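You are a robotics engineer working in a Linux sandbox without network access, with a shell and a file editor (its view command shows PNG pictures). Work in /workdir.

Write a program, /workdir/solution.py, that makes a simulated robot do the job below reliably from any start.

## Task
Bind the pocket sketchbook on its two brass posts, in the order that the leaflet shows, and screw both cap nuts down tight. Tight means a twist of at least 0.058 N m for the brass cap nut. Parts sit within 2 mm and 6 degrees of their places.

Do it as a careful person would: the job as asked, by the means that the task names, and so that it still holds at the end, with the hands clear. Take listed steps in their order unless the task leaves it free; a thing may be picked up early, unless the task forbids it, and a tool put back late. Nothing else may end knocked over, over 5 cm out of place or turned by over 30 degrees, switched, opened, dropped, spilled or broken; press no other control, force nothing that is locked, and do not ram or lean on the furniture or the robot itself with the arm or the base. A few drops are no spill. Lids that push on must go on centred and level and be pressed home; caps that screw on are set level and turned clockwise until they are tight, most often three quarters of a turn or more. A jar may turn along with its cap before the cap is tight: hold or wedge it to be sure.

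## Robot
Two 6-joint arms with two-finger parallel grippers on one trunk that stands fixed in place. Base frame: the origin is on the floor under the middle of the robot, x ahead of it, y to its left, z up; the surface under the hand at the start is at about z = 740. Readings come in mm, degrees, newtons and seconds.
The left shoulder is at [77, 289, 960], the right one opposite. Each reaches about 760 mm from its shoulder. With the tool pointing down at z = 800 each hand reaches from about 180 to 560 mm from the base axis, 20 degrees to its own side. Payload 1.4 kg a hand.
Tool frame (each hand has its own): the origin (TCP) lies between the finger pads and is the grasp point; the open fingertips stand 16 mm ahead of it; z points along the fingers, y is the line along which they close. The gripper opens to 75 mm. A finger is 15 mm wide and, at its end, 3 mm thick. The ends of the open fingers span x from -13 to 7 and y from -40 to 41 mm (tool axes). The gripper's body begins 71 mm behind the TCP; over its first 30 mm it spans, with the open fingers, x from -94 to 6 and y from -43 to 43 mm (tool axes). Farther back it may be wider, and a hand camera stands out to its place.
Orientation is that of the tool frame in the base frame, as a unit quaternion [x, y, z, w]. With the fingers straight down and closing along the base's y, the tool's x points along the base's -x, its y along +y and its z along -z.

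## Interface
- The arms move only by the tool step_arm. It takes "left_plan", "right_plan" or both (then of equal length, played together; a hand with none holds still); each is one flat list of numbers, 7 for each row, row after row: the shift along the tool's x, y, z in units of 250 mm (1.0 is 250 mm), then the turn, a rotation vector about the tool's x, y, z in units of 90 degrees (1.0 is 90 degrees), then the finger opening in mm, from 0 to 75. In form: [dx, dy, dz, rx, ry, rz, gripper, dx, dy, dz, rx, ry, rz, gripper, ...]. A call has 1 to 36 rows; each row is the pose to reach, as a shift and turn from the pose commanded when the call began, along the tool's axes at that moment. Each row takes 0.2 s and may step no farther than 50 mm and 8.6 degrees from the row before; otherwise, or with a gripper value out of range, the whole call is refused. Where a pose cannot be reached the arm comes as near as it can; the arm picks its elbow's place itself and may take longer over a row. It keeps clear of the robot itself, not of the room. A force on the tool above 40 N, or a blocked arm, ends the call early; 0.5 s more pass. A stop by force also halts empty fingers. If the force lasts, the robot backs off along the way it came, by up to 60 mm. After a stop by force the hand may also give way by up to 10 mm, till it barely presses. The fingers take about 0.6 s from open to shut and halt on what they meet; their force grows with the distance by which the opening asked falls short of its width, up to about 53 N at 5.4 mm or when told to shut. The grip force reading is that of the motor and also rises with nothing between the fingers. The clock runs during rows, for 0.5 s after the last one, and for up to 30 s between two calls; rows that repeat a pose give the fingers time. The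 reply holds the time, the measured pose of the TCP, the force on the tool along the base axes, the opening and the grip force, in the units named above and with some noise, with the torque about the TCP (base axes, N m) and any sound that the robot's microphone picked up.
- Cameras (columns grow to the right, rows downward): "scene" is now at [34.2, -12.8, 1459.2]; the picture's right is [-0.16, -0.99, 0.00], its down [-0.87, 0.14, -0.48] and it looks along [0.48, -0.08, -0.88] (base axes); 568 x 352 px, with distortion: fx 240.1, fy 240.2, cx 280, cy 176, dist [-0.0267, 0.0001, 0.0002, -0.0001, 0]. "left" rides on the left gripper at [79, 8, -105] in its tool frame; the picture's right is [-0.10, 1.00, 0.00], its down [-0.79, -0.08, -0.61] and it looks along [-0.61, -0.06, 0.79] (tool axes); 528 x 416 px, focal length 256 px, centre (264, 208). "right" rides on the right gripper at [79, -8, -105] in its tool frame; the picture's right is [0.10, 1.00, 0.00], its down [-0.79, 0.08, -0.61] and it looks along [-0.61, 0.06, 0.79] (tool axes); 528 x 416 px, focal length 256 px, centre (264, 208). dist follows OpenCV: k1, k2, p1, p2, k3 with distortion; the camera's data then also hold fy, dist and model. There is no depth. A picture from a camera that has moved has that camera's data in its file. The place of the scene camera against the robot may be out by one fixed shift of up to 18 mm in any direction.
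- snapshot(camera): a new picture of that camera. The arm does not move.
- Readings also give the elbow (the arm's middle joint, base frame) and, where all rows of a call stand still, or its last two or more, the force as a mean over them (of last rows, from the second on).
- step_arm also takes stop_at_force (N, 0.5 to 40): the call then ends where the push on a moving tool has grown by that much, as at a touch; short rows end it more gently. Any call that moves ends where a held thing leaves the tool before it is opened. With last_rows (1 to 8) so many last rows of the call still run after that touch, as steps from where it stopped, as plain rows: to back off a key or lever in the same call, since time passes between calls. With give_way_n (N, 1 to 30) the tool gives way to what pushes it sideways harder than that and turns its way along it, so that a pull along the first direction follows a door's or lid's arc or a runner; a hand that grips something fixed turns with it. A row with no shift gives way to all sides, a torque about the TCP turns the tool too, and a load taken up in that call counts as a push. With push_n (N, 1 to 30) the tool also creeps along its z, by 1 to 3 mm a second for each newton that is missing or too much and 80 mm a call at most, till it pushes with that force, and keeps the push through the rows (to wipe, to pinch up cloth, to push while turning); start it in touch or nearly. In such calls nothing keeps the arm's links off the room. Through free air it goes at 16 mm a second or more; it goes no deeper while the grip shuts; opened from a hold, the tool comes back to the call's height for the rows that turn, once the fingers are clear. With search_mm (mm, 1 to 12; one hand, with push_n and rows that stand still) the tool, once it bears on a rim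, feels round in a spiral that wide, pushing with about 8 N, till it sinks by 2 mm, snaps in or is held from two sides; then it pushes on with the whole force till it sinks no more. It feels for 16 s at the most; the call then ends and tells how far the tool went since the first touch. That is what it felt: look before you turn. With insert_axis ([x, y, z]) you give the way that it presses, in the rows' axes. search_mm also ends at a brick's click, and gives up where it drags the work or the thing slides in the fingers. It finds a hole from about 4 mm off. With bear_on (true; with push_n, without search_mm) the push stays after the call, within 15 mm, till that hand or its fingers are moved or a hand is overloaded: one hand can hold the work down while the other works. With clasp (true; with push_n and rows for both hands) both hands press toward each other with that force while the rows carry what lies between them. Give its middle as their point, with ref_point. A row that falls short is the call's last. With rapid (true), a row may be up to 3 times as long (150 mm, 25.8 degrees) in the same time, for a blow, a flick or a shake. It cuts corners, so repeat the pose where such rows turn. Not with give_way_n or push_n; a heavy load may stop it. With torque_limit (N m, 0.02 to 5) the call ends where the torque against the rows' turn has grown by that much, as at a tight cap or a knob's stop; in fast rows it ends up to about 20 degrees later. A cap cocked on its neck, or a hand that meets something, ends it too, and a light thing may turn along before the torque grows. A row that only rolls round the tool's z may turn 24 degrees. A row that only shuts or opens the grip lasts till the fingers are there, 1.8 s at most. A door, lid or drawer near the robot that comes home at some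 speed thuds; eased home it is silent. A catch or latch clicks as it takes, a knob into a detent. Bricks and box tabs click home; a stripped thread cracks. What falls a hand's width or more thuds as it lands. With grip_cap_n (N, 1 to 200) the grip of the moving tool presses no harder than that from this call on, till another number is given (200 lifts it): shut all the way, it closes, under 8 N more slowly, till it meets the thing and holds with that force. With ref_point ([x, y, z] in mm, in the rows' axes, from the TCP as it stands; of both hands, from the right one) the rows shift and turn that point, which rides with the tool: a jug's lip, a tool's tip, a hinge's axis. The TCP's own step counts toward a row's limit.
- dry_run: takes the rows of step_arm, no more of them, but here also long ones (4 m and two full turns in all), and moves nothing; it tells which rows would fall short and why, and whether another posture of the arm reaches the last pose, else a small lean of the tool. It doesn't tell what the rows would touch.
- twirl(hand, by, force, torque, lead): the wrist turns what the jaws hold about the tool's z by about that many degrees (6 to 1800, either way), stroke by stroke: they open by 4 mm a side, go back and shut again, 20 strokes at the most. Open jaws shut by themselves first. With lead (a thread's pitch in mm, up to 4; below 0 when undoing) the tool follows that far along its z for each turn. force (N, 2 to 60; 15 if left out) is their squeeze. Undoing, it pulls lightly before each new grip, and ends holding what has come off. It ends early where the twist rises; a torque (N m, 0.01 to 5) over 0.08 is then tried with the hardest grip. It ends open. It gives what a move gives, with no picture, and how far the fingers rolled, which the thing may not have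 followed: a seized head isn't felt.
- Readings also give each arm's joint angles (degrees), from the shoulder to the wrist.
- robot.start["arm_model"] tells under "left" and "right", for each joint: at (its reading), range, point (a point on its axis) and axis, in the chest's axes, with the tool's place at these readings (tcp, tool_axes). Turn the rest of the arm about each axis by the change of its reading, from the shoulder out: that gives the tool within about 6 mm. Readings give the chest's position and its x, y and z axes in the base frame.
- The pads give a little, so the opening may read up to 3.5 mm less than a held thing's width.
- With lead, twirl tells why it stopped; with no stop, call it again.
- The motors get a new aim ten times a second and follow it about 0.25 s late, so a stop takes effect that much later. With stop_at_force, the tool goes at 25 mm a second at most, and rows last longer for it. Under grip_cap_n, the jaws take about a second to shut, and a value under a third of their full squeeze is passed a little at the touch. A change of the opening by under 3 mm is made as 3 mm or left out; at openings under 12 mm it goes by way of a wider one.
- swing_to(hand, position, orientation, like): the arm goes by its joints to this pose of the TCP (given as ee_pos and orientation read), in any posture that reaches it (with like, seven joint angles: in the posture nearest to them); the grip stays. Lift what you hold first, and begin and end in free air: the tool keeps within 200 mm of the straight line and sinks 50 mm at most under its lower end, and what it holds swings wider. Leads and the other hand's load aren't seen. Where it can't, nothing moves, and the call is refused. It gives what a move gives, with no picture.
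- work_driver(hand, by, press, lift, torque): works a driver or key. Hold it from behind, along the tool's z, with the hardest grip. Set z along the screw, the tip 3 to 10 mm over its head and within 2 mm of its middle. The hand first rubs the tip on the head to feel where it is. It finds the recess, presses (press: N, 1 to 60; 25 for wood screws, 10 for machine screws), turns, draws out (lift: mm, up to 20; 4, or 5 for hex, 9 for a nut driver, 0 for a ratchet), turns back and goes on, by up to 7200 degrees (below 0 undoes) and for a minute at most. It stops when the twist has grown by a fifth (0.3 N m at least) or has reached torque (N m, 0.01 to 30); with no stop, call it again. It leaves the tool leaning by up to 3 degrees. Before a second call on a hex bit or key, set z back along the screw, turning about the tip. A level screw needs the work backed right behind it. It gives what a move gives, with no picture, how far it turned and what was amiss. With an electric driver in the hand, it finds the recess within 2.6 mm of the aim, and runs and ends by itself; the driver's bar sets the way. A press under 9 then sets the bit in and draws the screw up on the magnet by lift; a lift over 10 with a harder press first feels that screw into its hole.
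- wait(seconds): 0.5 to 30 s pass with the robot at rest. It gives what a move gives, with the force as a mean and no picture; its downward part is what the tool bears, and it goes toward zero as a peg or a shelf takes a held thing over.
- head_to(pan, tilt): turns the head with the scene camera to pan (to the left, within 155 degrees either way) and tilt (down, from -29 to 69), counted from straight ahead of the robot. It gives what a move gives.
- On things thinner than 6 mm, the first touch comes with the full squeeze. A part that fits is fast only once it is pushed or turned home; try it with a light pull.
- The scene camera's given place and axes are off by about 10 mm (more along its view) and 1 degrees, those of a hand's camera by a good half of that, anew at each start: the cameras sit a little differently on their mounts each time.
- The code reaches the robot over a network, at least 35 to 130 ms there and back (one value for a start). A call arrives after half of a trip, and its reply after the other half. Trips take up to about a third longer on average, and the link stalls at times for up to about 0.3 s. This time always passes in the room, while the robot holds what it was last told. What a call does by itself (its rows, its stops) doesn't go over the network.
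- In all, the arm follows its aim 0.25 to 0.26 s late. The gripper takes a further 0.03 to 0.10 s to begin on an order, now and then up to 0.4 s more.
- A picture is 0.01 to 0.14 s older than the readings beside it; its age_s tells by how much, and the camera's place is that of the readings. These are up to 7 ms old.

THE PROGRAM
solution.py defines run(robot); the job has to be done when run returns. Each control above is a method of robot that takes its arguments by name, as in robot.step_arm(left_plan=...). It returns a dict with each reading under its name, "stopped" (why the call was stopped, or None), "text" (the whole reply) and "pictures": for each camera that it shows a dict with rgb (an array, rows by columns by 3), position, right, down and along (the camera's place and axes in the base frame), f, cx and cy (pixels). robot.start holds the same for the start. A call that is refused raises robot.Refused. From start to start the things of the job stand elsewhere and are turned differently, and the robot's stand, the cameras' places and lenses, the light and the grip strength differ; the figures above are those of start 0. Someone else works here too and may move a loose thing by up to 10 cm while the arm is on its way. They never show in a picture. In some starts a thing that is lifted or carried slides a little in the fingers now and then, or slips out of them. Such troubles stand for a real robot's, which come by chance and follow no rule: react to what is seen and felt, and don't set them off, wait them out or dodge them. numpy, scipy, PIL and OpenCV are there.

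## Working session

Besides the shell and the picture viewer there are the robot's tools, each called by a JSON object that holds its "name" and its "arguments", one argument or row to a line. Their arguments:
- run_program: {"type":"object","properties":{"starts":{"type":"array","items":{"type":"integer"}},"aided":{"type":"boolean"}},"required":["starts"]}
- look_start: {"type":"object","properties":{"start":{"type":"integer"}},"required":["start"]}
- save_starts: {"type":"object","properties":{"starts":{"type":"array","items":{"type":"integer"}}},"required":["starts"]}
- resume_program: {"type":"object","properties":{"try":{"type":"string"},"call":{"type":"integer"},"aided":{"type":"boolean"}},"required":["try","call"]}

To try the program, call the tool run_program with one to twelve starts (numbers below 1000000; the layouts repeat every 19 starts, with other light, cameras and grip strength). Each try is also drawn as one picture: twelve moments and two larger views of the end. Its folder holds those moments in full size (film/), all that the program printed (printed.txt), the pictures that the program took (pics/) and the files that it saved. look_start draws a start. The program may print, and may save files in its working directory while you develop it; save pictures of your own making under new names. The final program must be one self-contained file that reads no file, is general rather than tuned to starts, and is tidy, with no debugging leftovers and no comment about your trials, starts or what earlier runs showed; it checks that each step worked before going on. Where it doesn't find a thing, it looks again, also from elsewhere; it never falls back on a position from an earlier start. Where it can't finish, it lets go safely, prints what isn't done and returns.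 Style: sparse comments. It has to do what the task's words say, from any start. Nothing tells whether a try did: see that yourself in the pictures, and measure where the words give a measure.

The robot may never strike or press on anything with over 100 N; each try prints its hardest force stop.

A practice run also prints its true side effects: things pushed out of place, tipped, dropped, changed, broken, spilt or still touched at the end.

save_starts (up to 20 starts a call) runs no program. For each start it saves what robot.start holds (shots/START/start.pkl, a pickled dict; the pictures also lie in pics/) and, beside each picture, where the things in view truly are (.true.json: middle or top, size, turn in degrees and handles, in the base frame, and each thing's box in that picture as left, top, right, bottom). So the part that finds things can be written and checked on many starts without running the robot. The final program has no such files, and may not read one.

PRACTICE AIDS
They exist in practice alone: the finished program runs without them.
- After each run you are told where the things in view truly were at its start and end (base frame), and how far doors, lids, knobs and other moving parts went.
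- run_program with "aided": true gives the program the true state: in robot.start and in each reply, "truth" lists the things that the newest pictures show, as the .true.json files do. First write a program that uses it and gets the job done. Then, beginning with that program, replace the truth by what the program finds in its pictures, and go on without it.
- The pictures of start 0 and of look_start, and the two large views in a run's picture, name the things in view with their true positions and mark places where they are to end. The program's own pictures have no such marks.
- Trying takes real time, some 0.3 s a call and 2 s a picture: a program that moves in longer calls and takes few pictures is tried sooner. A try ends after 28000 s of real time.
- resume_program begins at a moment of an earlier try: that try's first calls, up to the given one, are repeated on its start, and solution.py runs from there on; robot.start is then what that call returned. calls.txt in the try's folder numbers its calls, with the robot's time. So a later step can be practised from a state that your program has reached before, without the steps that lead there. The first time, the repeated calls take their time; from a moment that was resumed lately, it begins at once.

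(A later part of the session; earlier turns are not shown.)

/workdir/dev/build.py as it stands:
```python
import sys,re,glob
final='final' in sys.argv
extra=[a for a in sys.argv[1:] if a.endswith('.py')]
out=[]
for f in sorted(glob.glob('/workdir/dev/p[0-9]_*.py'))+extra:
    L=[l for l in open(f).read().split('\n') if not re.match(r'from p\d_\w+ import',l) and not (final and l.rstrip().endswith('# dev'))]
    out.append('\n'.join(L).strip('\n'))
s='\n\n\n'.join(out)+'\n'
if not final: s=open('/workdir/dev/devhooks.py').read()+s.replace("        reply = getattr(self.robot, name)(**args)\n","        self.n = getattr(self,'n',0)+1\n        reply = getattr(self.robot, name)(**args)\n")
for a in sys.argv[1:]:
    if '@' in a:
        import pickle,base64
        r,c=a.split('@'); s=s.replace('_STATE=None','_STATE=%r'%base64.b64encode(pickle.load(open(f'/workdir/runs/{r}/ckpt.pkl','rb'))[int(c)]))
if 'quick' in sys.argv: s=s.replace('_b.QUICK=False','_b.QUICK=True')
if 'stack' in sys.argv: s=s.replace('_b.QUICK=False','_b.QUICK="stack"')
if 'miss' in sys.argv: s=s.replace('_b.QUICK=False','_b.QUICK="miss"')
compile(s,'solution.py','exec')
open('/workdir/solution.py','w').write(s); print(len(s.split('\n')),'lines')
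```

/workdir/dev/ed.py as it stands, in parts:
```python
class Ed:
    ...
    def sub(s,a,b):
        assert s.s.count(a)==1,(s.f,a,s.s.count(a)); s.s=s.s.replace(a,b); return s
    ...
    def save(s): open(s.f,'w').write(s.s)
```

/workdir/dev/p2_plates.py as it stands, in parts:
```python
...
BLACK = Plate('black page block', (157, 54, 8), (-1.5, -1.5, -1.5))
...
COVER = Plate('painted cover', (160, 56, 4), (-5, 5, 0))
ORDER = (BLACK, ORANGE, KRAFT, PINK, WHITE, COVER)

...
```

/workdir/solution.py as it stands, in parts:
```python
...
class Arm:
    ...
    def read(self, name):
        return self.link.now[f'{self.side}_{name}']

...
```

{"name": "run_program", "arguments": {
  "starts": [92,93,41,84]
}}

```text
start 92: the program ran to its end; ended at 51 s after 21 calls; force stops 0; side effects: none; picture: runs/049_start92/film.png
truly, at the start (base frame, mm): sketchbook back middle [548.0, -117.0, 762.0], turned 131.0 degrees; black page block middle [531.0, -465.0, 759.0], turned 0.0 degrees; orange divider middle [550.0, 184.0, 756.0], turned 2.0 degrees; kraft page block middle [543.0, 269.0, 759.0], turned 2.0 degrees; pink divider middle [536.0, -380.0, 756.0], turned 0.0 degrees; white page block middle [534.0, -295.0, 759.0], turned 180.0 degrees; painted cover middle [549.0, 99.0, 757.0], turned 2.0 degrees; brass cap nut middle [393.0, 141.0, 752.0], turned -39.0 degrees; brass cap nut middle [529.0, -222.0, 746.0], turned 89.0 degrees; pages board middle [502.0, -380.0, 747.0], turned -90.0 degrees; cover board middle [516.0, 184.0, 747.0], turned -88.0 degrees
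truly, at the end (base frame, mm): sketchbook back middle [548.0, -117.0, 762.0], turned 131.0 degrees; black page block middle [531.0, -465.0, 759.0], turned 0.0 degrees; orange divider middle [550.0, 184.0, 756.0], turned 2.0 degrees; kraft page block middle [543.0, 269.0, 759.0], turned 2.0 degrees; pink divider middle [536.0, -380.0, 756.0], turned 0.0 degrees; white page block middle [534.0, -295.0, 759.0], turned 180.0 degrees; painted cover middle [549.0, 99.0, 757.0], turned 2.0 degrees; brass cap nut middle [393.0, 141.0, 752.0], turned -39.0 degrees; brass cap nut middle [529.0, -222.0, 746.0], turned 89.0 degrees; pages board middle [502.0, -380.0, 747.0], turned -90.0 degrees; cover board middle [516.0, 184.0, 747.0], turned -88.0 degrees
t; 50.5; whi 532,-313; pin 533,-398; bac 546,-132; bla 536,-483; pai 549,85; kra 544,266; ora 543,181

start 93: the program ran to its end; ended at 51 s after 21 calls; force stops 0; side effects: none; picture: runs/049_start93/film.png
truly, at the start (base frame, mm): sketchbook back middle [434.0, -45.0, 762.0], turned -112.0 degrees; black page block middle [431.0, -465.0, 759.0], turned 0.0 degrees; orange divider middle [451.0, 188.0, 756.0], turned -2.0 degrees; kraft page block middle [449.0, 274.0, 759.0], turned -2.0 degrees; pink divider middle [436.0, -380.0, 756.0], turned 0.0 degrees; white page block middle [434.0, -295.0, 759.0], turned 180.0 degrees; painted cover middle [444.0, 104.0, 757.0], turned -2.0 degrees; brass cap nut middle [325.0, 94.0, 752.0], turned 46.0 degrees; brass cap nut middle [331.0, -283.0, 752.0], turned -55.0 degrees; pages board middle [402.0, -380.0, 747.0], turned -90.0 degrees; cover board middle [417.0, 190.0, 747.0], turned -92.0 degrees
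truly, at the end (base frame, mm): sketchbook back middle [434.0, -45.0, 762.0], turned -112.0 degrees; black page block middle [431.0, -465.0, 759.0], turned 0.0 degrees; orange divider middle [451.0, 188.0, 756.0], turned -2.0 degrees; kraft page block middle [449.0, 274.0, 759.0], turned -2.0 degrees; pink divider middle [436.0, -380.0, 756.0], turned 0.0 degrees; white page block middle [434.0, -295.0, 759.0], turned 180.0 degrees; painted cover middle [444.0, 104.0, 757.0], turned -2.0 degrees; brass cap nut middle [325.0, 94.0, 752.0], turned 46.0 degrees; brass cap nut middle [331.0, -283.0, 752.0], turned -55.0 degrees; pages board middle [402.0, -380.0, 747.0], turned -90.0 degrees; cover board middle [417.0, 190.0, 747.0], turned -92.0 degrees
t; 51.2; whi 421,-312; pin 415,-396; bac 425,-57; pai 442,87; bla 412,-481; kra 450,271; ora 444,186

start 41: the program ran to its end; ended at 53 s after 21 calls; force stops 0; side effects: none; picture: runs/049_start41/film.png
truly, at the start (base frame, mm): sketchbook back middle [354.0, 16.0, 762.0], turned -97.0 degrees; black page block middle [381.0, -415.0, 759.0], turned 0.0 degrees; orange divider middle [410.0, 274.0, 756.0], turned -3.0 degrees; kraft page block middle [409.0, 359.0, 759.0], turned -3.0 degrees; pink divider middle [386.0, -330.0, 756.0], turned 0.0 degrees; white page block middle [384.0, -245.0, 759.0], turned 180.0 degrees; painted cover middle [401.0, 189.0, 757.0], turned -3.0 degrees; brass cap nut middle [225.0, 163.0, 752.0], turned 101.0 degrees; brass cap nut middle [245.0, -250.0, 752.0], turned -121.0 degrees; pages board middle [352.0, -330.0, 747.0], turned -90.0 degrees; cover board middle [376.0, 275.0, 747.0], turned -93.0 degrees; binding leaflet middle [681.0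, 42.0, 873.0], turned -86.0 degrees
truly, at the end (base frame, mm): sketchbook back middle [354.0, 16.0, 762.0], turned -97.0 degrees; black page block middle [381.0, -415.0, 759.0], turned 0.0 degrees; orange divider middle [410.0, 274.0, 756.0], turned -3.0 degrees; kraft page block middle [409.0, 359.0, 759.0], turned -3.0 degrees; pink divider middle [386.0, -330.0, 756.0], turned 0.0 degrees; white page block middle [384.0, -245.0, 759.0], turned 180.0 degrees; painted cover middle [401.0, 189.0, 757.0], turned -3.0 degrees; brass cap nut middle [225.0, 163.0, 752.0], turned 101.0 degrees; brass cap nut middle [245.0, -250.0, 752.0], turned -121.0 degrees; pages board middle [352.0, -330.0, 747.0], turned -90.0 degrees; cover board middle [376.0, 275.0, 747.0], turned -93.0 degrees
t; 52.4; bac 356,16; pin 387,-335; whi 390,-250; bla 387,-420; ora 405,274; pai 403,189; kra 409,359

start 84: the program ran to its end; ended at 109 s after 43 calls; force stops 0; side effects: none; picture: runs/049_start84/film.png
truly, at the start (base frame, mm): sketchbook back middle [524.0, 37.0, 762.0], turned 24.0 degrees; black page block middle [531.0, -365.0, 759.0], turned 0.0 degrees; orange divider middle [521.0, 306.0, 756.0], turned -2.0 degrees; kraft page block middle [518.0, 391.0, 759.0], turned -2.0 degrees; pink divider middle [536.0, -280.0, 756.0], turned 0.0 degrees; white page block middle [534.0, -195.0, 759.0], turned -180.0 degrees; painted cover middle [514.0, 221.0, 757.0], turned -2.0 degrees; brass cap nut middle [408.0, 250.0, 752.0], turned -15.0 degrees; brass cap nut middle [535.0, -474.0, 746.0], turned 126.0 degrees; cover board middle [487.0, 307.0, 747.0], turned -92.0 degrees; pages board middle [502.0, -280.0, 747.0], turned -90.0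 degrees
truly, at the end (base frame, mm): sketchbook back middle [524.0, 37.0, 762.0], turned 24.0 degrees; black page block middle [531.0, -365.0, 759.0], turned 0.0 degrees; orange divider middle [521.0, 306.0, 756.0], turned -2.0 degrees; kraft page block middle [518.0, 391.0, 759.0], turned -2.0 degrees; pink divider middle [536.0, -280.0, 756.0], turned 0.0 degrees; white page block middle [534.0, -195.0, 759.0], turned -180.0 degrees; painted cover middle [514.0, 221.0, 757.0], turned -2.0 degrees; brass cap nut middle [408.0, 250.0, 752.0], turned -15.0 degrees; brass cap nut middle [535.0, -474.0, 746.0], turned 126.0 degrees; pages board middle [502.0, -280.0, 747.0], turned -90.0 degrees; cover board middle [487.0, 307.0, 747.0], turned -92.0 degrees
t; 108.5; bla 534,-359; pin 531,-281; whi 532,-197; bac 525,22; pai 506,199; ora 519,311; kra 522,392
```

```bash
cd /workdir; python3 dev/build.py final; sed -n 1,232p solution.py
```

```text
1975 lines
"""Bind the pocket sketchbook: stack six parts on the two posts and screw both cap nuts down."""
from types import SimpleNamespace

import cv2
import numpy as np
from scipy.optimize import linear_sum_assignment
from scipy.spatial.transform import Rotation

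UP = np.array([0., 0., 1.])


# ---------------------------------------------------------------- geometry (mm, degrees)

def frame(R=np.eye(3), t=(0, 0, 0)):
    M = np.eye(4)
    M[:3, :3], M[:3, 3] = R, t
    return M


def rot(v):
    return cv2.Rodrigues(np.radians(np.asarray(v, float)))[0]


def rotvec(R):
    return Rotation.from_matrix(R[:3, :3]).as_rotvec(degrees=True)


def shift(x=0, y=0, z=0):
    return frame(t=(x, y, z))


def turn(x=0, y=0, z=0):
    return frame(rot((x, y, z)))


def flat(x, y, z, yaw=0):
    return frame(rot((0, 0, yaw)), (x, y, z))


def inv(M):
    return frame(M[:3, :3].T, -M[:3, :3].T @ M[:3, 3])


def apply(M, X):
    return np.asarray(X, float) @ M[:3, :3].T + M[:3, 3]


def norm(v):
    return np.linalg.norm(v, axis=-1)


def unit(v):
    return v / np.maximum(norm(v), 1e-9)[..., None]


def wrap(a):
    return (a + 180) % 360 - 180


def yaw_of(M):
    return np.degrees(np.arctan2(M[1, 0], M[0, 0]))


def tilt_of(M):
    return np.degrees(np.arccos(np.clip(M[2, 2], -1, 1)))


def levelled(M, z=None):
    return flat(M[0, 3], M[1, 3], M[2, 3] if z is None else z, yaw_of(M))


def twist(M):
    return np.r_[M[:3, 3], rotvec(M)]


def untwist(d):
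    return frame(rot(d[3:]), d[:3])


def ramp(x, low, high):
    return np.clip((x - low) / (high - low), 0, 1)


def blur(image, across, down=0):
    return cv2.GaussianBlur(image, (0, 0), across, sigmaY=down)


def round_kernel(radius):
    return cv2.getStructuringElement(cv2.MORPH_ELLIPSE, (2 * int(radius) + 1,) * 2)


# ---------------------------------------------------------------- edge models and their fit to a picture
# A model has a row for each edge sample: point, tangent, direction away from the plain side.

def line(a, b, out, step):
    a, b = np.asarray(a, float), np.asarray(b, float)
    n = max(1, int(round(norm(b - a) / step)))
    X = a + (np.arange(n)[:, None] + .5) / n * (b - a)
    return np.c_[X, np.tile(unit(b - a), (n, 1)), np.tile(out, (n, 1))]


def arc(centre, radius, angles, sense=1):
    a = np.radians(angles)
    radial = np.c_[np.cos(a), np.sin(a), 0 * a]
    return np.c_[centre + radius * radial, np.cross(UP, radial), sense * radial]


class View:
    """A picture, the pose of its camera, and the pixels that the hand hides."""

    def __init__(self, pic, pose=None):
        self.f, self.centre = pic['f'], np.array([pic['cx'], pic['cy']]) - .5
        rgb = np.ascontiguousarray(pic['rgb'][..., :3], np.uint8)
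        if pic.get('dist') is not None:
            K = np.array([[self.f, 0, self.centre[0]], [0, pic.get('fy', self.f), self.centre[1]], [0, 0, 1]])
            square = K.copy()
            square[1, 1] = self.f
            rgb = cv2.undistort(rgb, K, np.array(pic['dist'], float), None, square)
        self.rgb = rgb.astype(np.float32)
        self.log = np.log(self.rgb + 30)
        axes = Rotation.from_matrix(np.array([pic['right'], pic['down'], pic['along']]).T).as_matrix()
        self.given = frame(axes, pic['position'])
        self.pose = self.given if pose is None else pose
        self.hidden = np.zeros(rgb.shape[:2], np.uint8)

    def pixels(self, X):
        return X[..., :2] / np.maximum(X[..., 2:], 1) * self.f + self.centre

    def project(self, X):
        return self.pixels(apply(inv(self.pose), X))

    def ray(self, uv):
        d = (np.asarray(uv, float) - self.centre) / self.f
        return np.concatenate([d, np.ones_like(d[..., :1])], -1) @ self.pose[:3, :3].T

    def on_level(self, uv, z):
        d = self.ray(uv)
        return self.pose[:3, 3] + d * (z - self.pose[2, 3]) / np.minimum(d[..., 2:], -1e-3)

    def sample(self, image, uv, how=cv2.INTER_LINEAR):
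        shape = uv.shape[:-1]
        uv = uv.reshape(shape[0], -1, 2).astype(np.float32)
        out = cv2.remap(image, uv, None, how, borderMode=cv2.BORDER_REPLICATE)
        return out.reshape(shape + image.shape[2:])

    def detail(self, uv):
        """The fine pattern at these pixels, without light and shade."""
        return self.sample(blur(self.log, 1.2) - blur(self.log, 6), uv)

    def sees(self, uv, hidden=None):
        h, w = self.hidden.shape
        inside = (uv[..., 0] > 2) & (uv[..., 1] > 2) & (uv[..., 0] < w - 3) & (uv[..., 1] < h - 3)
        return inside & (self.sample(self.hidden if hidden is None else hidden, uv, cv2.INTER_NEAREST) == 0)

    def cover(self, mask, X, margin):
        """Mark the convex hull of camera-frame points in a mask."""
        hull = cv2.convexHull(np.clip(self.pixels(X), -3000, 3000).round().astype(np.int32))
        cv2.fillConvexPoly(mask, hull, 1)
        cv2.polylines(mask, [hull], True, 1, 2 * margin + 1)
        return mask

    def trace(self, M, model):
        """Pixels and outward normals of a model at the camera-frame pose M."""
        X = apply(M, model[:, :3])
        uv = self.pixels(X)
        along = self.pixels(X + .1 * model[:, 3:6] @ M[:3, :3].T) - uv
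        out = self.pixels(X + .1 * model[:, 6:9] @ M[:3, :3].T) - uv
        n = unit(along[:, ::-1] * [1, -1])
        return uv, n * np.where((n * out).sum(1) < 0, -1, 1)[:, None]

    def edges(self, uv, n, reach, plain):
        """Offsets of the edges along each normal, weighted by strength and by an even surface behind them."""
        s = np.arange(-reach - plain - 1, reach + 1.6, .5)
        P = uv[:, None] + s[:, None] * n[:, None]
        side = (n[:, ::-1] * [1, -1])[:, None]
        profile = sum(self.sample(self.rgb, P + k * side, cv2.INTER_CUBIC) for k in (-1, 0, 1)) / 3
        change = profile[:, 2:] - profile[:, :-2]
        g, contrast = norm(change), norm(change / (profile[:, 1:-1] + 30))
        m = int(2 * plain) + 1
        low, mid, high, strength = g[:, m - 1:-2], g[:, m:-1], g[:, m + 1:], contrast[:, m:-1]
        behind = np.max([contrast[:, m - k:-1 - k] for k in range(4, m)], 0)
        weight = ramp(strength, .03, .13) * strength ** 2 / (strength ** 2 + 3 * behind ** 2 + 1e-9)
        weight *= (mid >= low) & (mid > high)
        offset = s[m + 1:-2] + .25 * (low - high) / np.minimum(low - 2 * mid + high, -1e-6)
        best = np.argsort(-weight, 1)[:, :4]
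        return np.take_along_axis(offset, best, 1), np.take_along_axis(weight, best, 1)

    def fit(self, M, model, reach, sigma, prior=None, hidden=None, plain=5):
        """Refine a camera-frame pose; sigma is the prior's spread along and about the model's axes.
        Returns the pose and, per sample, 1 (on an edge), 0 (not on one) or nan (out of sight)."""
        prior = M if prior is None else prior
        info = np.diag(1 / np.array(sigma, float) ** 2)
        for span, widths in ((reach, np.geomspace(reach / 1.5, .9, 7)), (2.5, (.9, .6, .45, .4, .4))):
            rows = model(M) if callable(model) else model
            uv, n = self.trace(M, rows)
            seen = self.sees(uv, hidden)
            found = np.full(len(rows), np.nan)
            if seen.sum() < 4:
                return M, found
            uv, n, X = uv[seen], n[seen], rows[seen, :3]
            offset, weight = self.edges(uv, n, span, plain)
            for width in widths:
                Xc = apply(M, X)
                r = offset - ((self.pixels(Xc) - uv) * n).sum(1)[:, None]
                w = weight * np.exp(-.5 * (r / width) ** 2)
                w /= w.sum(1, keepdims=True) + .1
                pull = np.c_[n, -(n * Xc[:, :2]).sum(1) / Xc[:, 2]] * self.f / Xc[:, 2:] @ M[:3, :3]
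                J = np.c_[pull, np.radians(np.cross(X, pull))] / (1.5 * width)
                H = J.T @ (J * w.sum(1)[:, None]) + info
                b = J.T @ (w * r).sum(1) / (1.5 * width) + info @ twist(inv(M) @ prior)
                M = M @ untwist(np.linalg.solve(H, b))
            found[seen] = ((weight > .08) & (abs(r) < .7)).any(1)
        return M, found

    def align(self, poses, model, radius, hidden=None, darker=False):
        """Of these poses, each moved about in the picture, the one that lies best on edges."""
        image = blur(self.log, 1.5)
        gx, gy = cv2.Sobel(image, -1, 1, 0, scale=1 / 8), cv2.Sobel(image, -1, 0, 1, scale=1 / 8)
        steps = np.arange(-radius, radius + .1, 2.)
        moves = np.stack(np.meshgrid(steps, steps), -1).reshape(-1, 2)
        best = (-1, poses[0])
        for M in poses:
            uv, n = self.trace(M, model)
            P = uv + moves[:, None]
            g = self.sample(gx, P) * n[:, :1] + self.sample(gy, P) * n[:, 1:]
            g = g.sum(2) / 1.7 if darker else norm(g)
            seen = self.sees(P, hidden)
            score = (np.clip(g, -.1, .12) * seen).sum(1) / (seen.sum(1) + .2 * len(uv))
            k = score.argmax()
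            if score[k] > best[0]:
                depth = apply(M, model[:, :3])[:, 2].mean()
                best = score[k], shift(*moves[k] * depth / self.f) @ M
```

```bash
cd /workdir; n=$(grep -n "^class Binder" solution.py | cut -d: -f1); sed -n "$((n-14)),\$p" solution.py; cat /tmp/first5.txt
```

```text
    """How high the middle of a nut with this pitch is over the ground."""
    return nut_extent(abs(np.sin(np.radians(pitch))), abs(np.cos(np.radians(pitch))))


def post_grip(book, side, heading):
    """Tool pose round the nut on a post, with the fingertips just over the cover."""
    return levelled(book) @ hand_pose(0, side * POST_Y, OVER_COVER, heading)


def intrusion(relief, M, points):
    P = apply(M, points)
    return np.maximum(under(relief, P) - P[:, 2], 0)


class Binder(Stacker):
    def sight(self, arm, X, radius):
        """The loose nut that shows best near a place, or None."""
        view = arm.look()
        view.hidden = self.hide_nuts(view, inv(view.pose) @ self.table.book(), view.hidden)
        spots = [view.on_level(view.project(P), X[2]) for _, P in brass_spots(view)[:6] if norm((P - X)[:2]) < radius]
        best = min((Sighting(view, P) for P in [X] + spots), key=lambda s: s.misfit.min() + norm(s.X - X) / 150)
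        return best if best.misfit.min() < 3 and best.misfit[0] < 5 else None

    def inspect(self, X):
        """Look at a loose nut from three sides: its middle and the way to its closed end, or None."""
        sightings = []
        for roll in (-60, 0, 60, 0, -60):
            arm = min(self.arms, key=lambda arm: norm(X - arm.base))
            arm.grip = 75.
            self.travel(arm, arm.reachable(nut_grip(X, arm.azimuth(X) + roll) @ shift(z=-50)), 8)
            seen = self.sight(arm, X, 130)
            if seen:
                sightings = [s for s in sightings if norm(np.cross(seen.X - s.X, s.ray)) < 12] + [seen]
                X = seen.X
            elif not roll and not sightings:
                return None
            if len(sightings) >= 3:
                break
        if len(sightings) < 2:
            return None
        across = [np.eye(3) - np.outer(s.ray, s.ray) for s in sightings]
        X = np.linalg.solve(sum(across) + .02 * np.eye(3), sum(A @ s.X for A, s in zip(across, sightings)) + .02 * X)
        misfit = np.mean([s.misfit for s in sightings], 0)
        axis = AXES[np.argmin(misfit + .4 * ((AXES[:, 2] > .05) & (AXES[:, 2] < 1)))]
        closed = sum(s.closed_end(axis) for s in sightings)
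        height = nut_height(np.degrees(np.arccos(axis[2])))
        X[2] = max(np.clip(self.table.floor(X) + height, X[2] - 4, X[2] + 1), self.table.floor(X, -15) + height)
        X[:2] = np.mean([s.view.on_level(s.view.project(s.X), X[2]) for s in sightings], 0)[:2]
        return (X, axis if closed >= 0 else -axis) if misfit.min() < 2.8 else None

    def nut_grips(self, X, axis):
        """The workable grips on a loose nut: (cost, arm, yaw, lean, the nut's pitch toward the camera)."""
        relief = self.table.relief(X)[0]
        soft, wide = blur(relief, 1.5), grown(relief, 8)
        out = []
        for yaw in range(-180, 180, 10):
            ahead, aside, up = rot((0, 0, -yaw)) @ axis
            for lean in LEANS if abs(aside) < .28 else ():
                G = nut_grip(X, yaw, lean)
                crowding = under(soft, apply(G, TIPS)).mean() - TABLE + intrusion(wide + 4, G, BULK).max()
                for arm in self.arms:
                    room = arm.access(G)
                    if room > 2:
                        cost = crowding + 4 * abs(aside) + 3 * ramp(room, 14, 2) + abs(arm.joints(G)[5]) / 100
                        out.append((cost + self.whim(), arm, yaw, lean, np.degrees(np.arctan2(-ahead, up))))
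        return sorted(out, key=lambda g: g[0])

    def nut_places(self, arm, X, lean):
        """The best flat, free and handy place to let go of a nut with this lean: (cost, point, yaw)."""
        relief, known = self.table.relief(X)
        high, low, wide = grown(relief, 28), -grown(-relief, 28), grown(relief, 8)
        points = np.array([(x, y, 0) for x in range(300, 540, 15) for y in range(-450, 451, 15)], float)
        points[:, 2] = under(high, points)
        safe = under(cv2.erode(known, round_kernel(30 / CELL)), points) > 0
        points = points[safe & (points[:, 2] <= BOARD) & (points[:, 2] == under(low, points))]
        costs = abs(norm((points - arm.base)[:, :2]) - 340) / 40 + norm((points - X)[:, :2]) / 150
        for k in np.argsort(costs)[:150]:
            for roll in (0, -30, 30, -60, 60):
                P, yaw = points[k] + 9.5 * UP, arm.azimuth(points[k]) + roll
                G = nut_grip(P, yaw, lean)
                if arm.access(G) > 6 and not intrusion(wide + 4, G, BULK).any():
                    return costs[k], points[k], yaw
        return np.inf, None, None

    def take_nut(self, arm, X, yaw, lean):
        arm.grip = 36.
        self.travel(arm, arm.reachable(nut_grip(X, yaw, lean) @ shift(z=-32)))
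        for back in (15, 0, 0, 0):
            seen = self.sight(arm, X, 30 if back else 12)
            if not seen:
                return False
            X = seen.view.on_level(seen.view.project(seen.X), X[2])
            x, y, z = apply(inv(arm.pose()), X)
            if abs(x) < 2.5 and abs(y) < 3.5 and z < NUT_DEPTH + (9 if arm.presses() else 2):
                break
            arm.stroke(nut_grip(X, yaw, lean) @ shift(z=-back), .6)
        if not arm.presses():
            arm.plunge(nut_grip(X, yaw, lean), 3)
        x, _, z = apply(inv(arm.pose()), X)
        arm.load, arm.held = NUT, inv(arm.eye) @ shift(x, 0, np.clip(z, 9.5, 15)) @ DOWN
        arm.fingers(0., NUT_FORCE)
        if not arm.holds():
            raise Trouble('the fingers missed the nut')
        arm.go(arm.reachable(shift(z=25) @ arm.pose()), 8, 8)
        if not lean:
            self.check_load(arm, arm.look(), 1)
        return True

    def put_nut(self, arm, P, yaw, lean, pitch):
        """Let the nut down on the ground at P; it stands up by itself if it is nearer upright than lying."""
        goal = hand_pose(*P + nut_height(pitch) * UP, yaw, lean) @ shift(*-(arm.eye @ arm.held)[:3, 3])
        self.travel(arm, arm.reachable(shift(z=22) @ goal))
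        if not arm.holds():
            raise Trouble('the nut has slipped out')
        arm.stroke(shift(z=6) @ goal, .6)
        arm.plunge(shift(z=6) @ goal, 8)
        arm.fingers(26.)
        self.let_go(arm, 40.)
        self.table.nuts.insert(0, P + NUT_HALF * UP)

    @staticmethod
    def stroke_room(arm, book, side, heading):
        return min(arm.access(post_grip(book, side, heading - k * STROKE)) for k in (0, .5, 1))

    def best_post(self, arm):
        """The bare post and the heading, counted from the book's, with the most room and the best view, or None."""
        options = []
        for side in self.table.bare():
            for heading in range(-170, 180, 10):
                room = self.stroke_room(arm, self.table.book(), side, heading)
                if room > 4:
                    options.append((min(room, 14) - abs(abs(heading) - 100) / 12 + side * arm.sign, side, heading))
        return max(options)[1:] if options else None

    def cap_next(self):
        """One step toward setting a nut on a bare post."""
        table = self.table
        if not table.nuts:
            self.survey()
            if not table.nuts:
                raise Trouble('no loose nut was found')
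        X = table.nuts.pop(0)
        found = self.inspect(X)
        if not found:
            table.no_nuts.append(X)
            return
        X, axis = found
        table.nuts = [X] + [P for P in table.nuts if norm((P - X)[:2]) > 45]
        grips = self.nut_grips(X, axis)
        if not grips:
            raise Trouble('the nut cannot be reached')
        direct = [g for g in grips if g[3] == 0 and g[0] < grips[0][0] + 4]
        if axis[2] > .97 and direct:
            _, arm, yaw, _, _ = direct[0]
            post = self.best_post(arm)
            if not post and not self.relocate(BACK, self.book_badness, 1):
                raise Trouble('the posts cannot be reached')
            if post and self.take_nut(arm, X, yaw, 0):
                del table.nuts[0]
                self.set_on(arm, *post)
            return
        places = {(arm, lean): self.nut_places(arm, X, lean) for arm in {g[1] for g in grips} for lean in LEANS}

        def badness(grip, lean):
            pitch = abs(wrap(grip[4] - grip[3] + lean))
            toppling = pitch / 8 + 8 * ramp(pitch, 35, 50)
            return grip[0] + places[grip[1], lean][0] + toppling + (abs(grip[3]) + abs(lean)) / 40

        grip, after = min(((grip, lean) for grip in grips for lean in LEANS), key=lambda option: badness(*option))
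        _, arm, yaw, lean, pitch = grip
        _, P, heading = places[arm, after]
        if P is None:
            raise Trouble('there is no place to stand the nut up')
        if self.take_nut(arm, X, yaw, lean):
            del table.nuts[0]
            self.put_nut(arm, P, heading, after, pitch - lean + after)

    def approach(self, arm, side, heading):
        """Measure the book from above at both ends of a stroke."""
        for h in (heading - STROKE, heading):
            self.travel(arm, arm.reachable(shift(z=60) @ post_grip(self.table.book(), side, h)))
            book = self.find_book(arm, *self.look_at_book(arm), 30, 1.5)
        return book

    def set_on(self, arm, side, heading):
        """Set the held nut on a post and start it on the thread."""
        table = self.table
        self.approach(arm, side, heading)
        nudges = (0, -1.2, 1.2, 0, -2.4, 2.4)
        for _ in self.lowerings(arm, flat(0, side * POST_Y, 0, heading), 0, nudges):
            arm.load, table.turns[side] = None, 0
            self.twist_nut(arm, side, (arm.eye @ arm.held)[:3, 3], NUT_FORCE, 1)
            if self.is_fast(arm, side):
                break
            arm.load = NUT
            del table.turns[side]
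        self.let_go(arm, STROKE_OPENING)
        arm.fingers(75.)
        self.see(arm, BACK, 24)

    def is_fast(self, arm, side):
        """Pull lightly: tells whether the cover round a post comes along with the nut in the fingers."""
        before, start = arm.look(), arm.pose()
        arm.move(shift(z=12) @ start, 3)
        uv = before.project(apply(self.table.book(), [(x, side * y, 0) for x in range(-12, 25) for y in range(-6, 30)]))
        uv = uv[before.sees(uv, before.cover(before.hidden, apply(arm.held, NUT.box), 3))]
        likeness = np.corrcoef([view.detail(uv).ravel() for view in (before, arm.look())])[0, 1]
        if likeness < .7:
            return False
        arm.move(start, 3)
        return True

    def twist_nut(self, arm, side, place, force, parts):
        """Grip the nut at this place in the tool and turn it clockwise by a stroke; gives the twists felt."""
        pivot = apply(arm.pose(), place)
        start, twists = shift(*-pivot - 1.5 * UP) @ arm.pose() @ shift(y=place[1]), []
        for angles in np.linspace((0, 1), (parts - 1, parts), parts) * STROKE / parts:
            angles = np.linspace(*angles, int(STROKE / parts / 8) + 2)
            arm.follow([shift(*pivot) @ turn(z=-a) @ start for a in angles], 0., grip_cap_n=force)
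            if abs(arm.read('opening') - NUT.width) > 3:
                del self.table.turns[side]
                raise Trouble('the nut is not on its post')
            self.table.turns[side] += STROKE / parts
            readings = [arm.read('torque')[2]]
            while len(readings) < 3 and np.mean(readings) > STOPPED:
                readings.append(arm.link.call('wait', seconds=.5)[f'{arm.side}_torque'][2])
            twists.append(np.mean(readings))
            if twists[-1] > STOPPED:
                break
        return twists

    def turn_back(self, arm, side, heading):
        """Open the fingers a little and turn them back round the nut."""
        book = self.table.book()
        now = wrap(yaw_of(arm.pose()) + 180 - yaw_of(book))
        headings = np.linspace(now, heading, int(abs(heading - now) / 8) + 2)
        arm.follow([post_grip(book, side, h) for h in headings], STROKE_OPENING)

    def straddle(self, arm, side, heading):
        """Get the nut on a post between the open fingers; gives its place in the tool."""
        lead = np.zeros(3)
        for k in range(7):
            book = self.find_book(arm, *self.look_at_book(arm), 10)
            place = apply(inv(arm.pose()), apply(book, (0, side * POST_Y, OVER_COVER - NUT_DEPTH)))
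            if (abs(place - NUT_DEPTH * UP) < (2.5, 2.5, 2)).all():
                return place
            goal = post_grip(book, side, heading)
            miss = (goal - arm.pose())[:3, 3]
            if k and norm(miss) < 6:
                lead += miss / 2
            arm.move(shift(*lead) @ goal, 5)
        raise Trouble('the fingers do not get round the nut')

    def screw_down(self, arm, side, heading):
        """Turn a nut, stroke by stroke, till it stops or has long been bearing firmly on the cover."""
        table, firm = self.table, []
        arm.grip = STROKE_OPENING
        arm.move(shift(z=22) @ post_grip(self.approach(arm, side, heading), side, heading), 8)
        for _ in range(9 * 360 // STROKE):
            nearly_down = table.nut(side)[2] < NUT_HALF + .1
            place = self.straddle(arm, side, heading)
            twists = self.twist_nut(arm, side, place, *((TIGHT_FORCE, 4) if nearly_down else (NUT_FORCE, 1)))
            self.turn_back(arm, side, heading)
            if twists[-1] > STOPPED or nearly_down and np.mean(twists) > FIRM:
                firm.append(max(twists))
            if twists[-1] > STOPPED or len(firm) == 6:
                break
        else:
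            raise Trouble('the nut does not get tight')
        arm.go(shift(z=25) @ arm.pose(), 8)
        if self.nut_gap(arm, side) > 2.5:
            raise Trouble('the nut has jammed above the cover')
        print(f'A nut is down on the cover and tight at {max(firm):.2f} N m.')
        table.tight.add(side)
        self.rise(arm)

    def nut_gap(self, arm, side):
        view, hidden = self.look_at_book(arm)
        seated = inv(view.pose) @ self.find_book(arm, view, hidden, 10) @ shift(0, side * POST_Y, NUT_HALF)
        fits = [view.fit(seated @ shift(z=z), nut_outline, 3, (.3, .3, 3, .3, .3, .1), plain=3) for z in (0, 2, 4)]
        M = max(fits, key=lambda f: share(f[1]))[0]
        return (inv(seated) @ M)[2, 3]

    def roles(self, W):
        """For the book at this pose: (badness, the arm that turns, its heading). The other clamps the far end."""
        book = levelled(W, self.table.height())
        arm, heading = (self.arms[1], -80) if yaw_of(book) > 0 else (self.arms[0], 150)
        if abs(abs(yaw_of(book)) - 95) > 40:
            return 99, arm, heading
        room = min(self.other(arm).access(book @ HOLD), *(self.stroke_room(arm, book, s, heading) for s in (1, -1)))
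        return max(20 - room, 0) + norm((book - self.table.book())[:2, 3]) / 100, arm, heading

    def clamp(self, holder):
        """Square the layers and hold the book by its far end."""
        book, holder.grip = self.table.book(), 75.
        for back, radius in ((90, 30), (50, 8)):
            self.travel(holder, holder.reachable(book @ HOLD @ shift(z=-back)))
            book = self.find_book(holder, *self.look_at_book(holder), radius, 1.5)
        holder.go(book @ HOLD @ shift(z=-12), 15, 3)
        holder.move(book @ HOLD, 4)
        width = holder.fingers(0., HOLD_FORCE)
        if abs(width - COVER.width + .5) > 2.5:
            raise Trouble('the layers could not be squared')
        holder.holding_down = True

    def tighten(self):
        """One step toward two tight nuts."""
        table = self.table
        badness, arm, heading = self.roles(table.places[BACK])
        if badness > 14:
            if not self.relocate(BACK, lambda W: self.roles(W)[0], 1):
                raise Trouble('there is no place to hold the book')
            return
        holder = self.other(arm)
        self.park(arm)
        self.clamp(holder)
        for side in {1, -1} - table.tight:
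            self.screw_down(arm, side, heading)
        self.park(arm)
        holder.holding_down = False
        self.let_go(holder)

    def next_step(self):
        if self.table.loose():
            self.stack_next()
        elif self.table.bare():
            self.cap_next()
        else:
            self.tighten()

    def lay_aside(self, arm):
        """Lay the load down in a free place or, failing that, straight below."""
        try:
            self.rise(arm)
            if arm.load is NUT:
                _, P, yaw = self.nut_places(arm, arm.pose()[:3, 3], 0)
                if P is None:
                    raise Trouble('there is no place for the nut')
                self.put_nut(arm, P, yaw, 0, 0)
            else:
                G, here = inv(arm.eye @ arm.held), arm.pose() @ arm.eye @ arm.held
                places = sorted(self.free_places(arm.load), key=lambda W: norm(twist(inv(here) @ W)))
                self.set_down(arm, next((W for W in places if arm.access(W @ G) > 5), self.table.places[arm.load]))
        except Trouble:
            if arm.holds():
                arm.move(shift(z=TABLE + 16 - arm.pose()[2, 3]) @ arm.pose(), 5, stop_at_force=6)

    def clear_hands(self):
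        """Lay down what is held, let go, and take both arms out of the way."""
        for arm in sorted(self.arms, key=lambda arm: arm.holding_down):
            if arm.holds():
                self.lay_aside(arm)
            elif arm.load is BACK:
                self.table.put(BACK, arm.pose() @ arm.eye @ arm.held)
            arm.load, arm.holding_down = None, False
            if arm.grip == 0:
                self.let_go(arm, min(arm.read('opening') + 14, 75.))
            self.park(arm)

    def progress(self):
        return len(self.table.stack) + len(self.table.turns) + len(self.table.tight)

    def missing(self):
        table = self.table
        return [f'the {plate.name} is not on the posts' for plate in table.loose()] + (
            [f'{2 - len(table.tight)} of the 2 nuts not tight'] if len(table.tight) < 2 else [])

    def work(self):
        """Go on step by step, with a new look at everything after each trouble, till done or stuck."""
        lost, best = True, 0
        while self.missing() and self.idle_steps < PATIENCE:
            try:
                if lost:
                    self.clear_hands()
                    self.survey()
                    lost = False
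                self.next_step()
            except (Trouble, self.link.robot.Refused, ValueError, cv2.error) as trouble:
                print(f'Taking a new look, as {trouble}.')
                lost = True
            self.idle_steps = 0 if self.progress() > best else self.idle_steps + 1
            best = max(best, self.progress())


def run(robot):
    binder = Binder(robot)
    binder.work()
    try:
        binder.clear_hands()
    except (Trouble, robot.Refused) as trouble:
        print(f'The hands could not be cleared: {trouble}.')
    print('Not done: ' + '; '.join(binder.missing()) + '.' if binder.missing() else 'The sketchbook is bound.')
```

```bash
cd /workdir/dev; python3 - <<'EOF'
import sys; sys.path.insert(0,'/workdir/dev')
from ed import Ed
Ed('p2_plates.py').sub("ORDER = (BLACK,","# The order that the leaflet shows, from the back upward.\nORDER = (BLACK,").save()
EOF
cd ..; python3 dev/build.py final; awk 'length>120' solution.py; python3 -m pyflakes solution.py 2>&1 | head; grep -nE "LOG|NOTE|REC\(|# dev|truth|open\(|QUICK|TRACE|SAVE" solution.py; python3 - <<'EOF'
import re,ast,builtins
s=open('/workdir/solution.py').read()
t=ast.parse(s)
names={n.name for n in ast.walk(t) if isinstance(n,(ast.FunctionDef,ast.ClassDef))}|{n.id for n in ast.walk(t) if isinstance(n,ast.Name) and isinstance(n.ctx,ast.Store)}|{n.attr for n in ast.walk(t) if isinstance(n,ast.Attribute) and isinstance(n.ctx,ast.Store)}
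print('once:',[n for n in names if len(re.findall(r'\b'+n+r'\b',s))<2])
args={a.arg for n in ast.walk(t) if isinstance(n,ast.arguments) for a in n.args+n.kwonlyargs+[x for x in (n.vararg,n.kwarg) if x]}
imp={(a.asname or a.name) for n in ast.walk(t) if isinstance(n,(ast.Import,ast.ImportFrom)) for a in n.names}
print('undefined:',{n.id for n in ast.walk(t) if isinstance(n,ast.Name) and isinstance(n.ctx,ast.Load)}-names-args-imp-set(dir(builtins)))
EOF
for i in $(seq 50); do grep -q "^two" /tmp/first5.txt && break; sleep 10; done; cat /tmp/first5.txt
```

```text
1976 lines
python3.13: No module named pyflakes
once: []
undefined: {'trouble'}
```

```bash
for i in $(seq 55); do grep -q "^two" /tmp/first5.txt && break; sleep 10; done; cat /tmp/first5.txt
```

```text
75 [0, 1, 2, 3, 4, 5, 6, 7, 8, 9, 10, 11, 12, 13, 14, 15, 16, 17, 18, 19, 20, 22, 23, 26, 27, 29, 31

real	12m33.572s
user	22m38.675s
sys	0m2.691s
[[  0.09   0.07  89.     0.53   0.45]
 [  0.09   0.09  84.     0.61   0.52]
 [  0.1    0.1    6.     0.58   0.48]
 [  0.12   0.09  63.     0.68   0.56]
 [  0.13   0.12  52.     0.59   0.46]
 [  0.13   0.12  76.     0.52   0.39]
 [  0.13   0.07 108.     0.54   0.41]
 [  0.15   0.13  32.     0.73   0.58]]
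all 75 wrong 0 missing 1 [] [(107, ['kraft'])]
more 75 wrong 0 missing 1 [] [(107, ['kraft'])]
loo 597 wrong 1 missing 45 [(13, (6,), ['black'])] 
two 2079 wrong 5 missing 378 [(13, (0, 6), ['black']), (13, (1, 6), ['black']), (13, (2, 6), ['black']), (13, (3, 6), ['black']), (106, (5, 6), ['white'])] 
```

```bash
cd /workdir; mkdir -p dev/v050 && cp dev/p*.py dev/v050/ && cp solution.py dev/v050/solution.py; md5sum solution.py
```

```text
6eba0a1ed1705877692f645ced21f94c  solution.py
```

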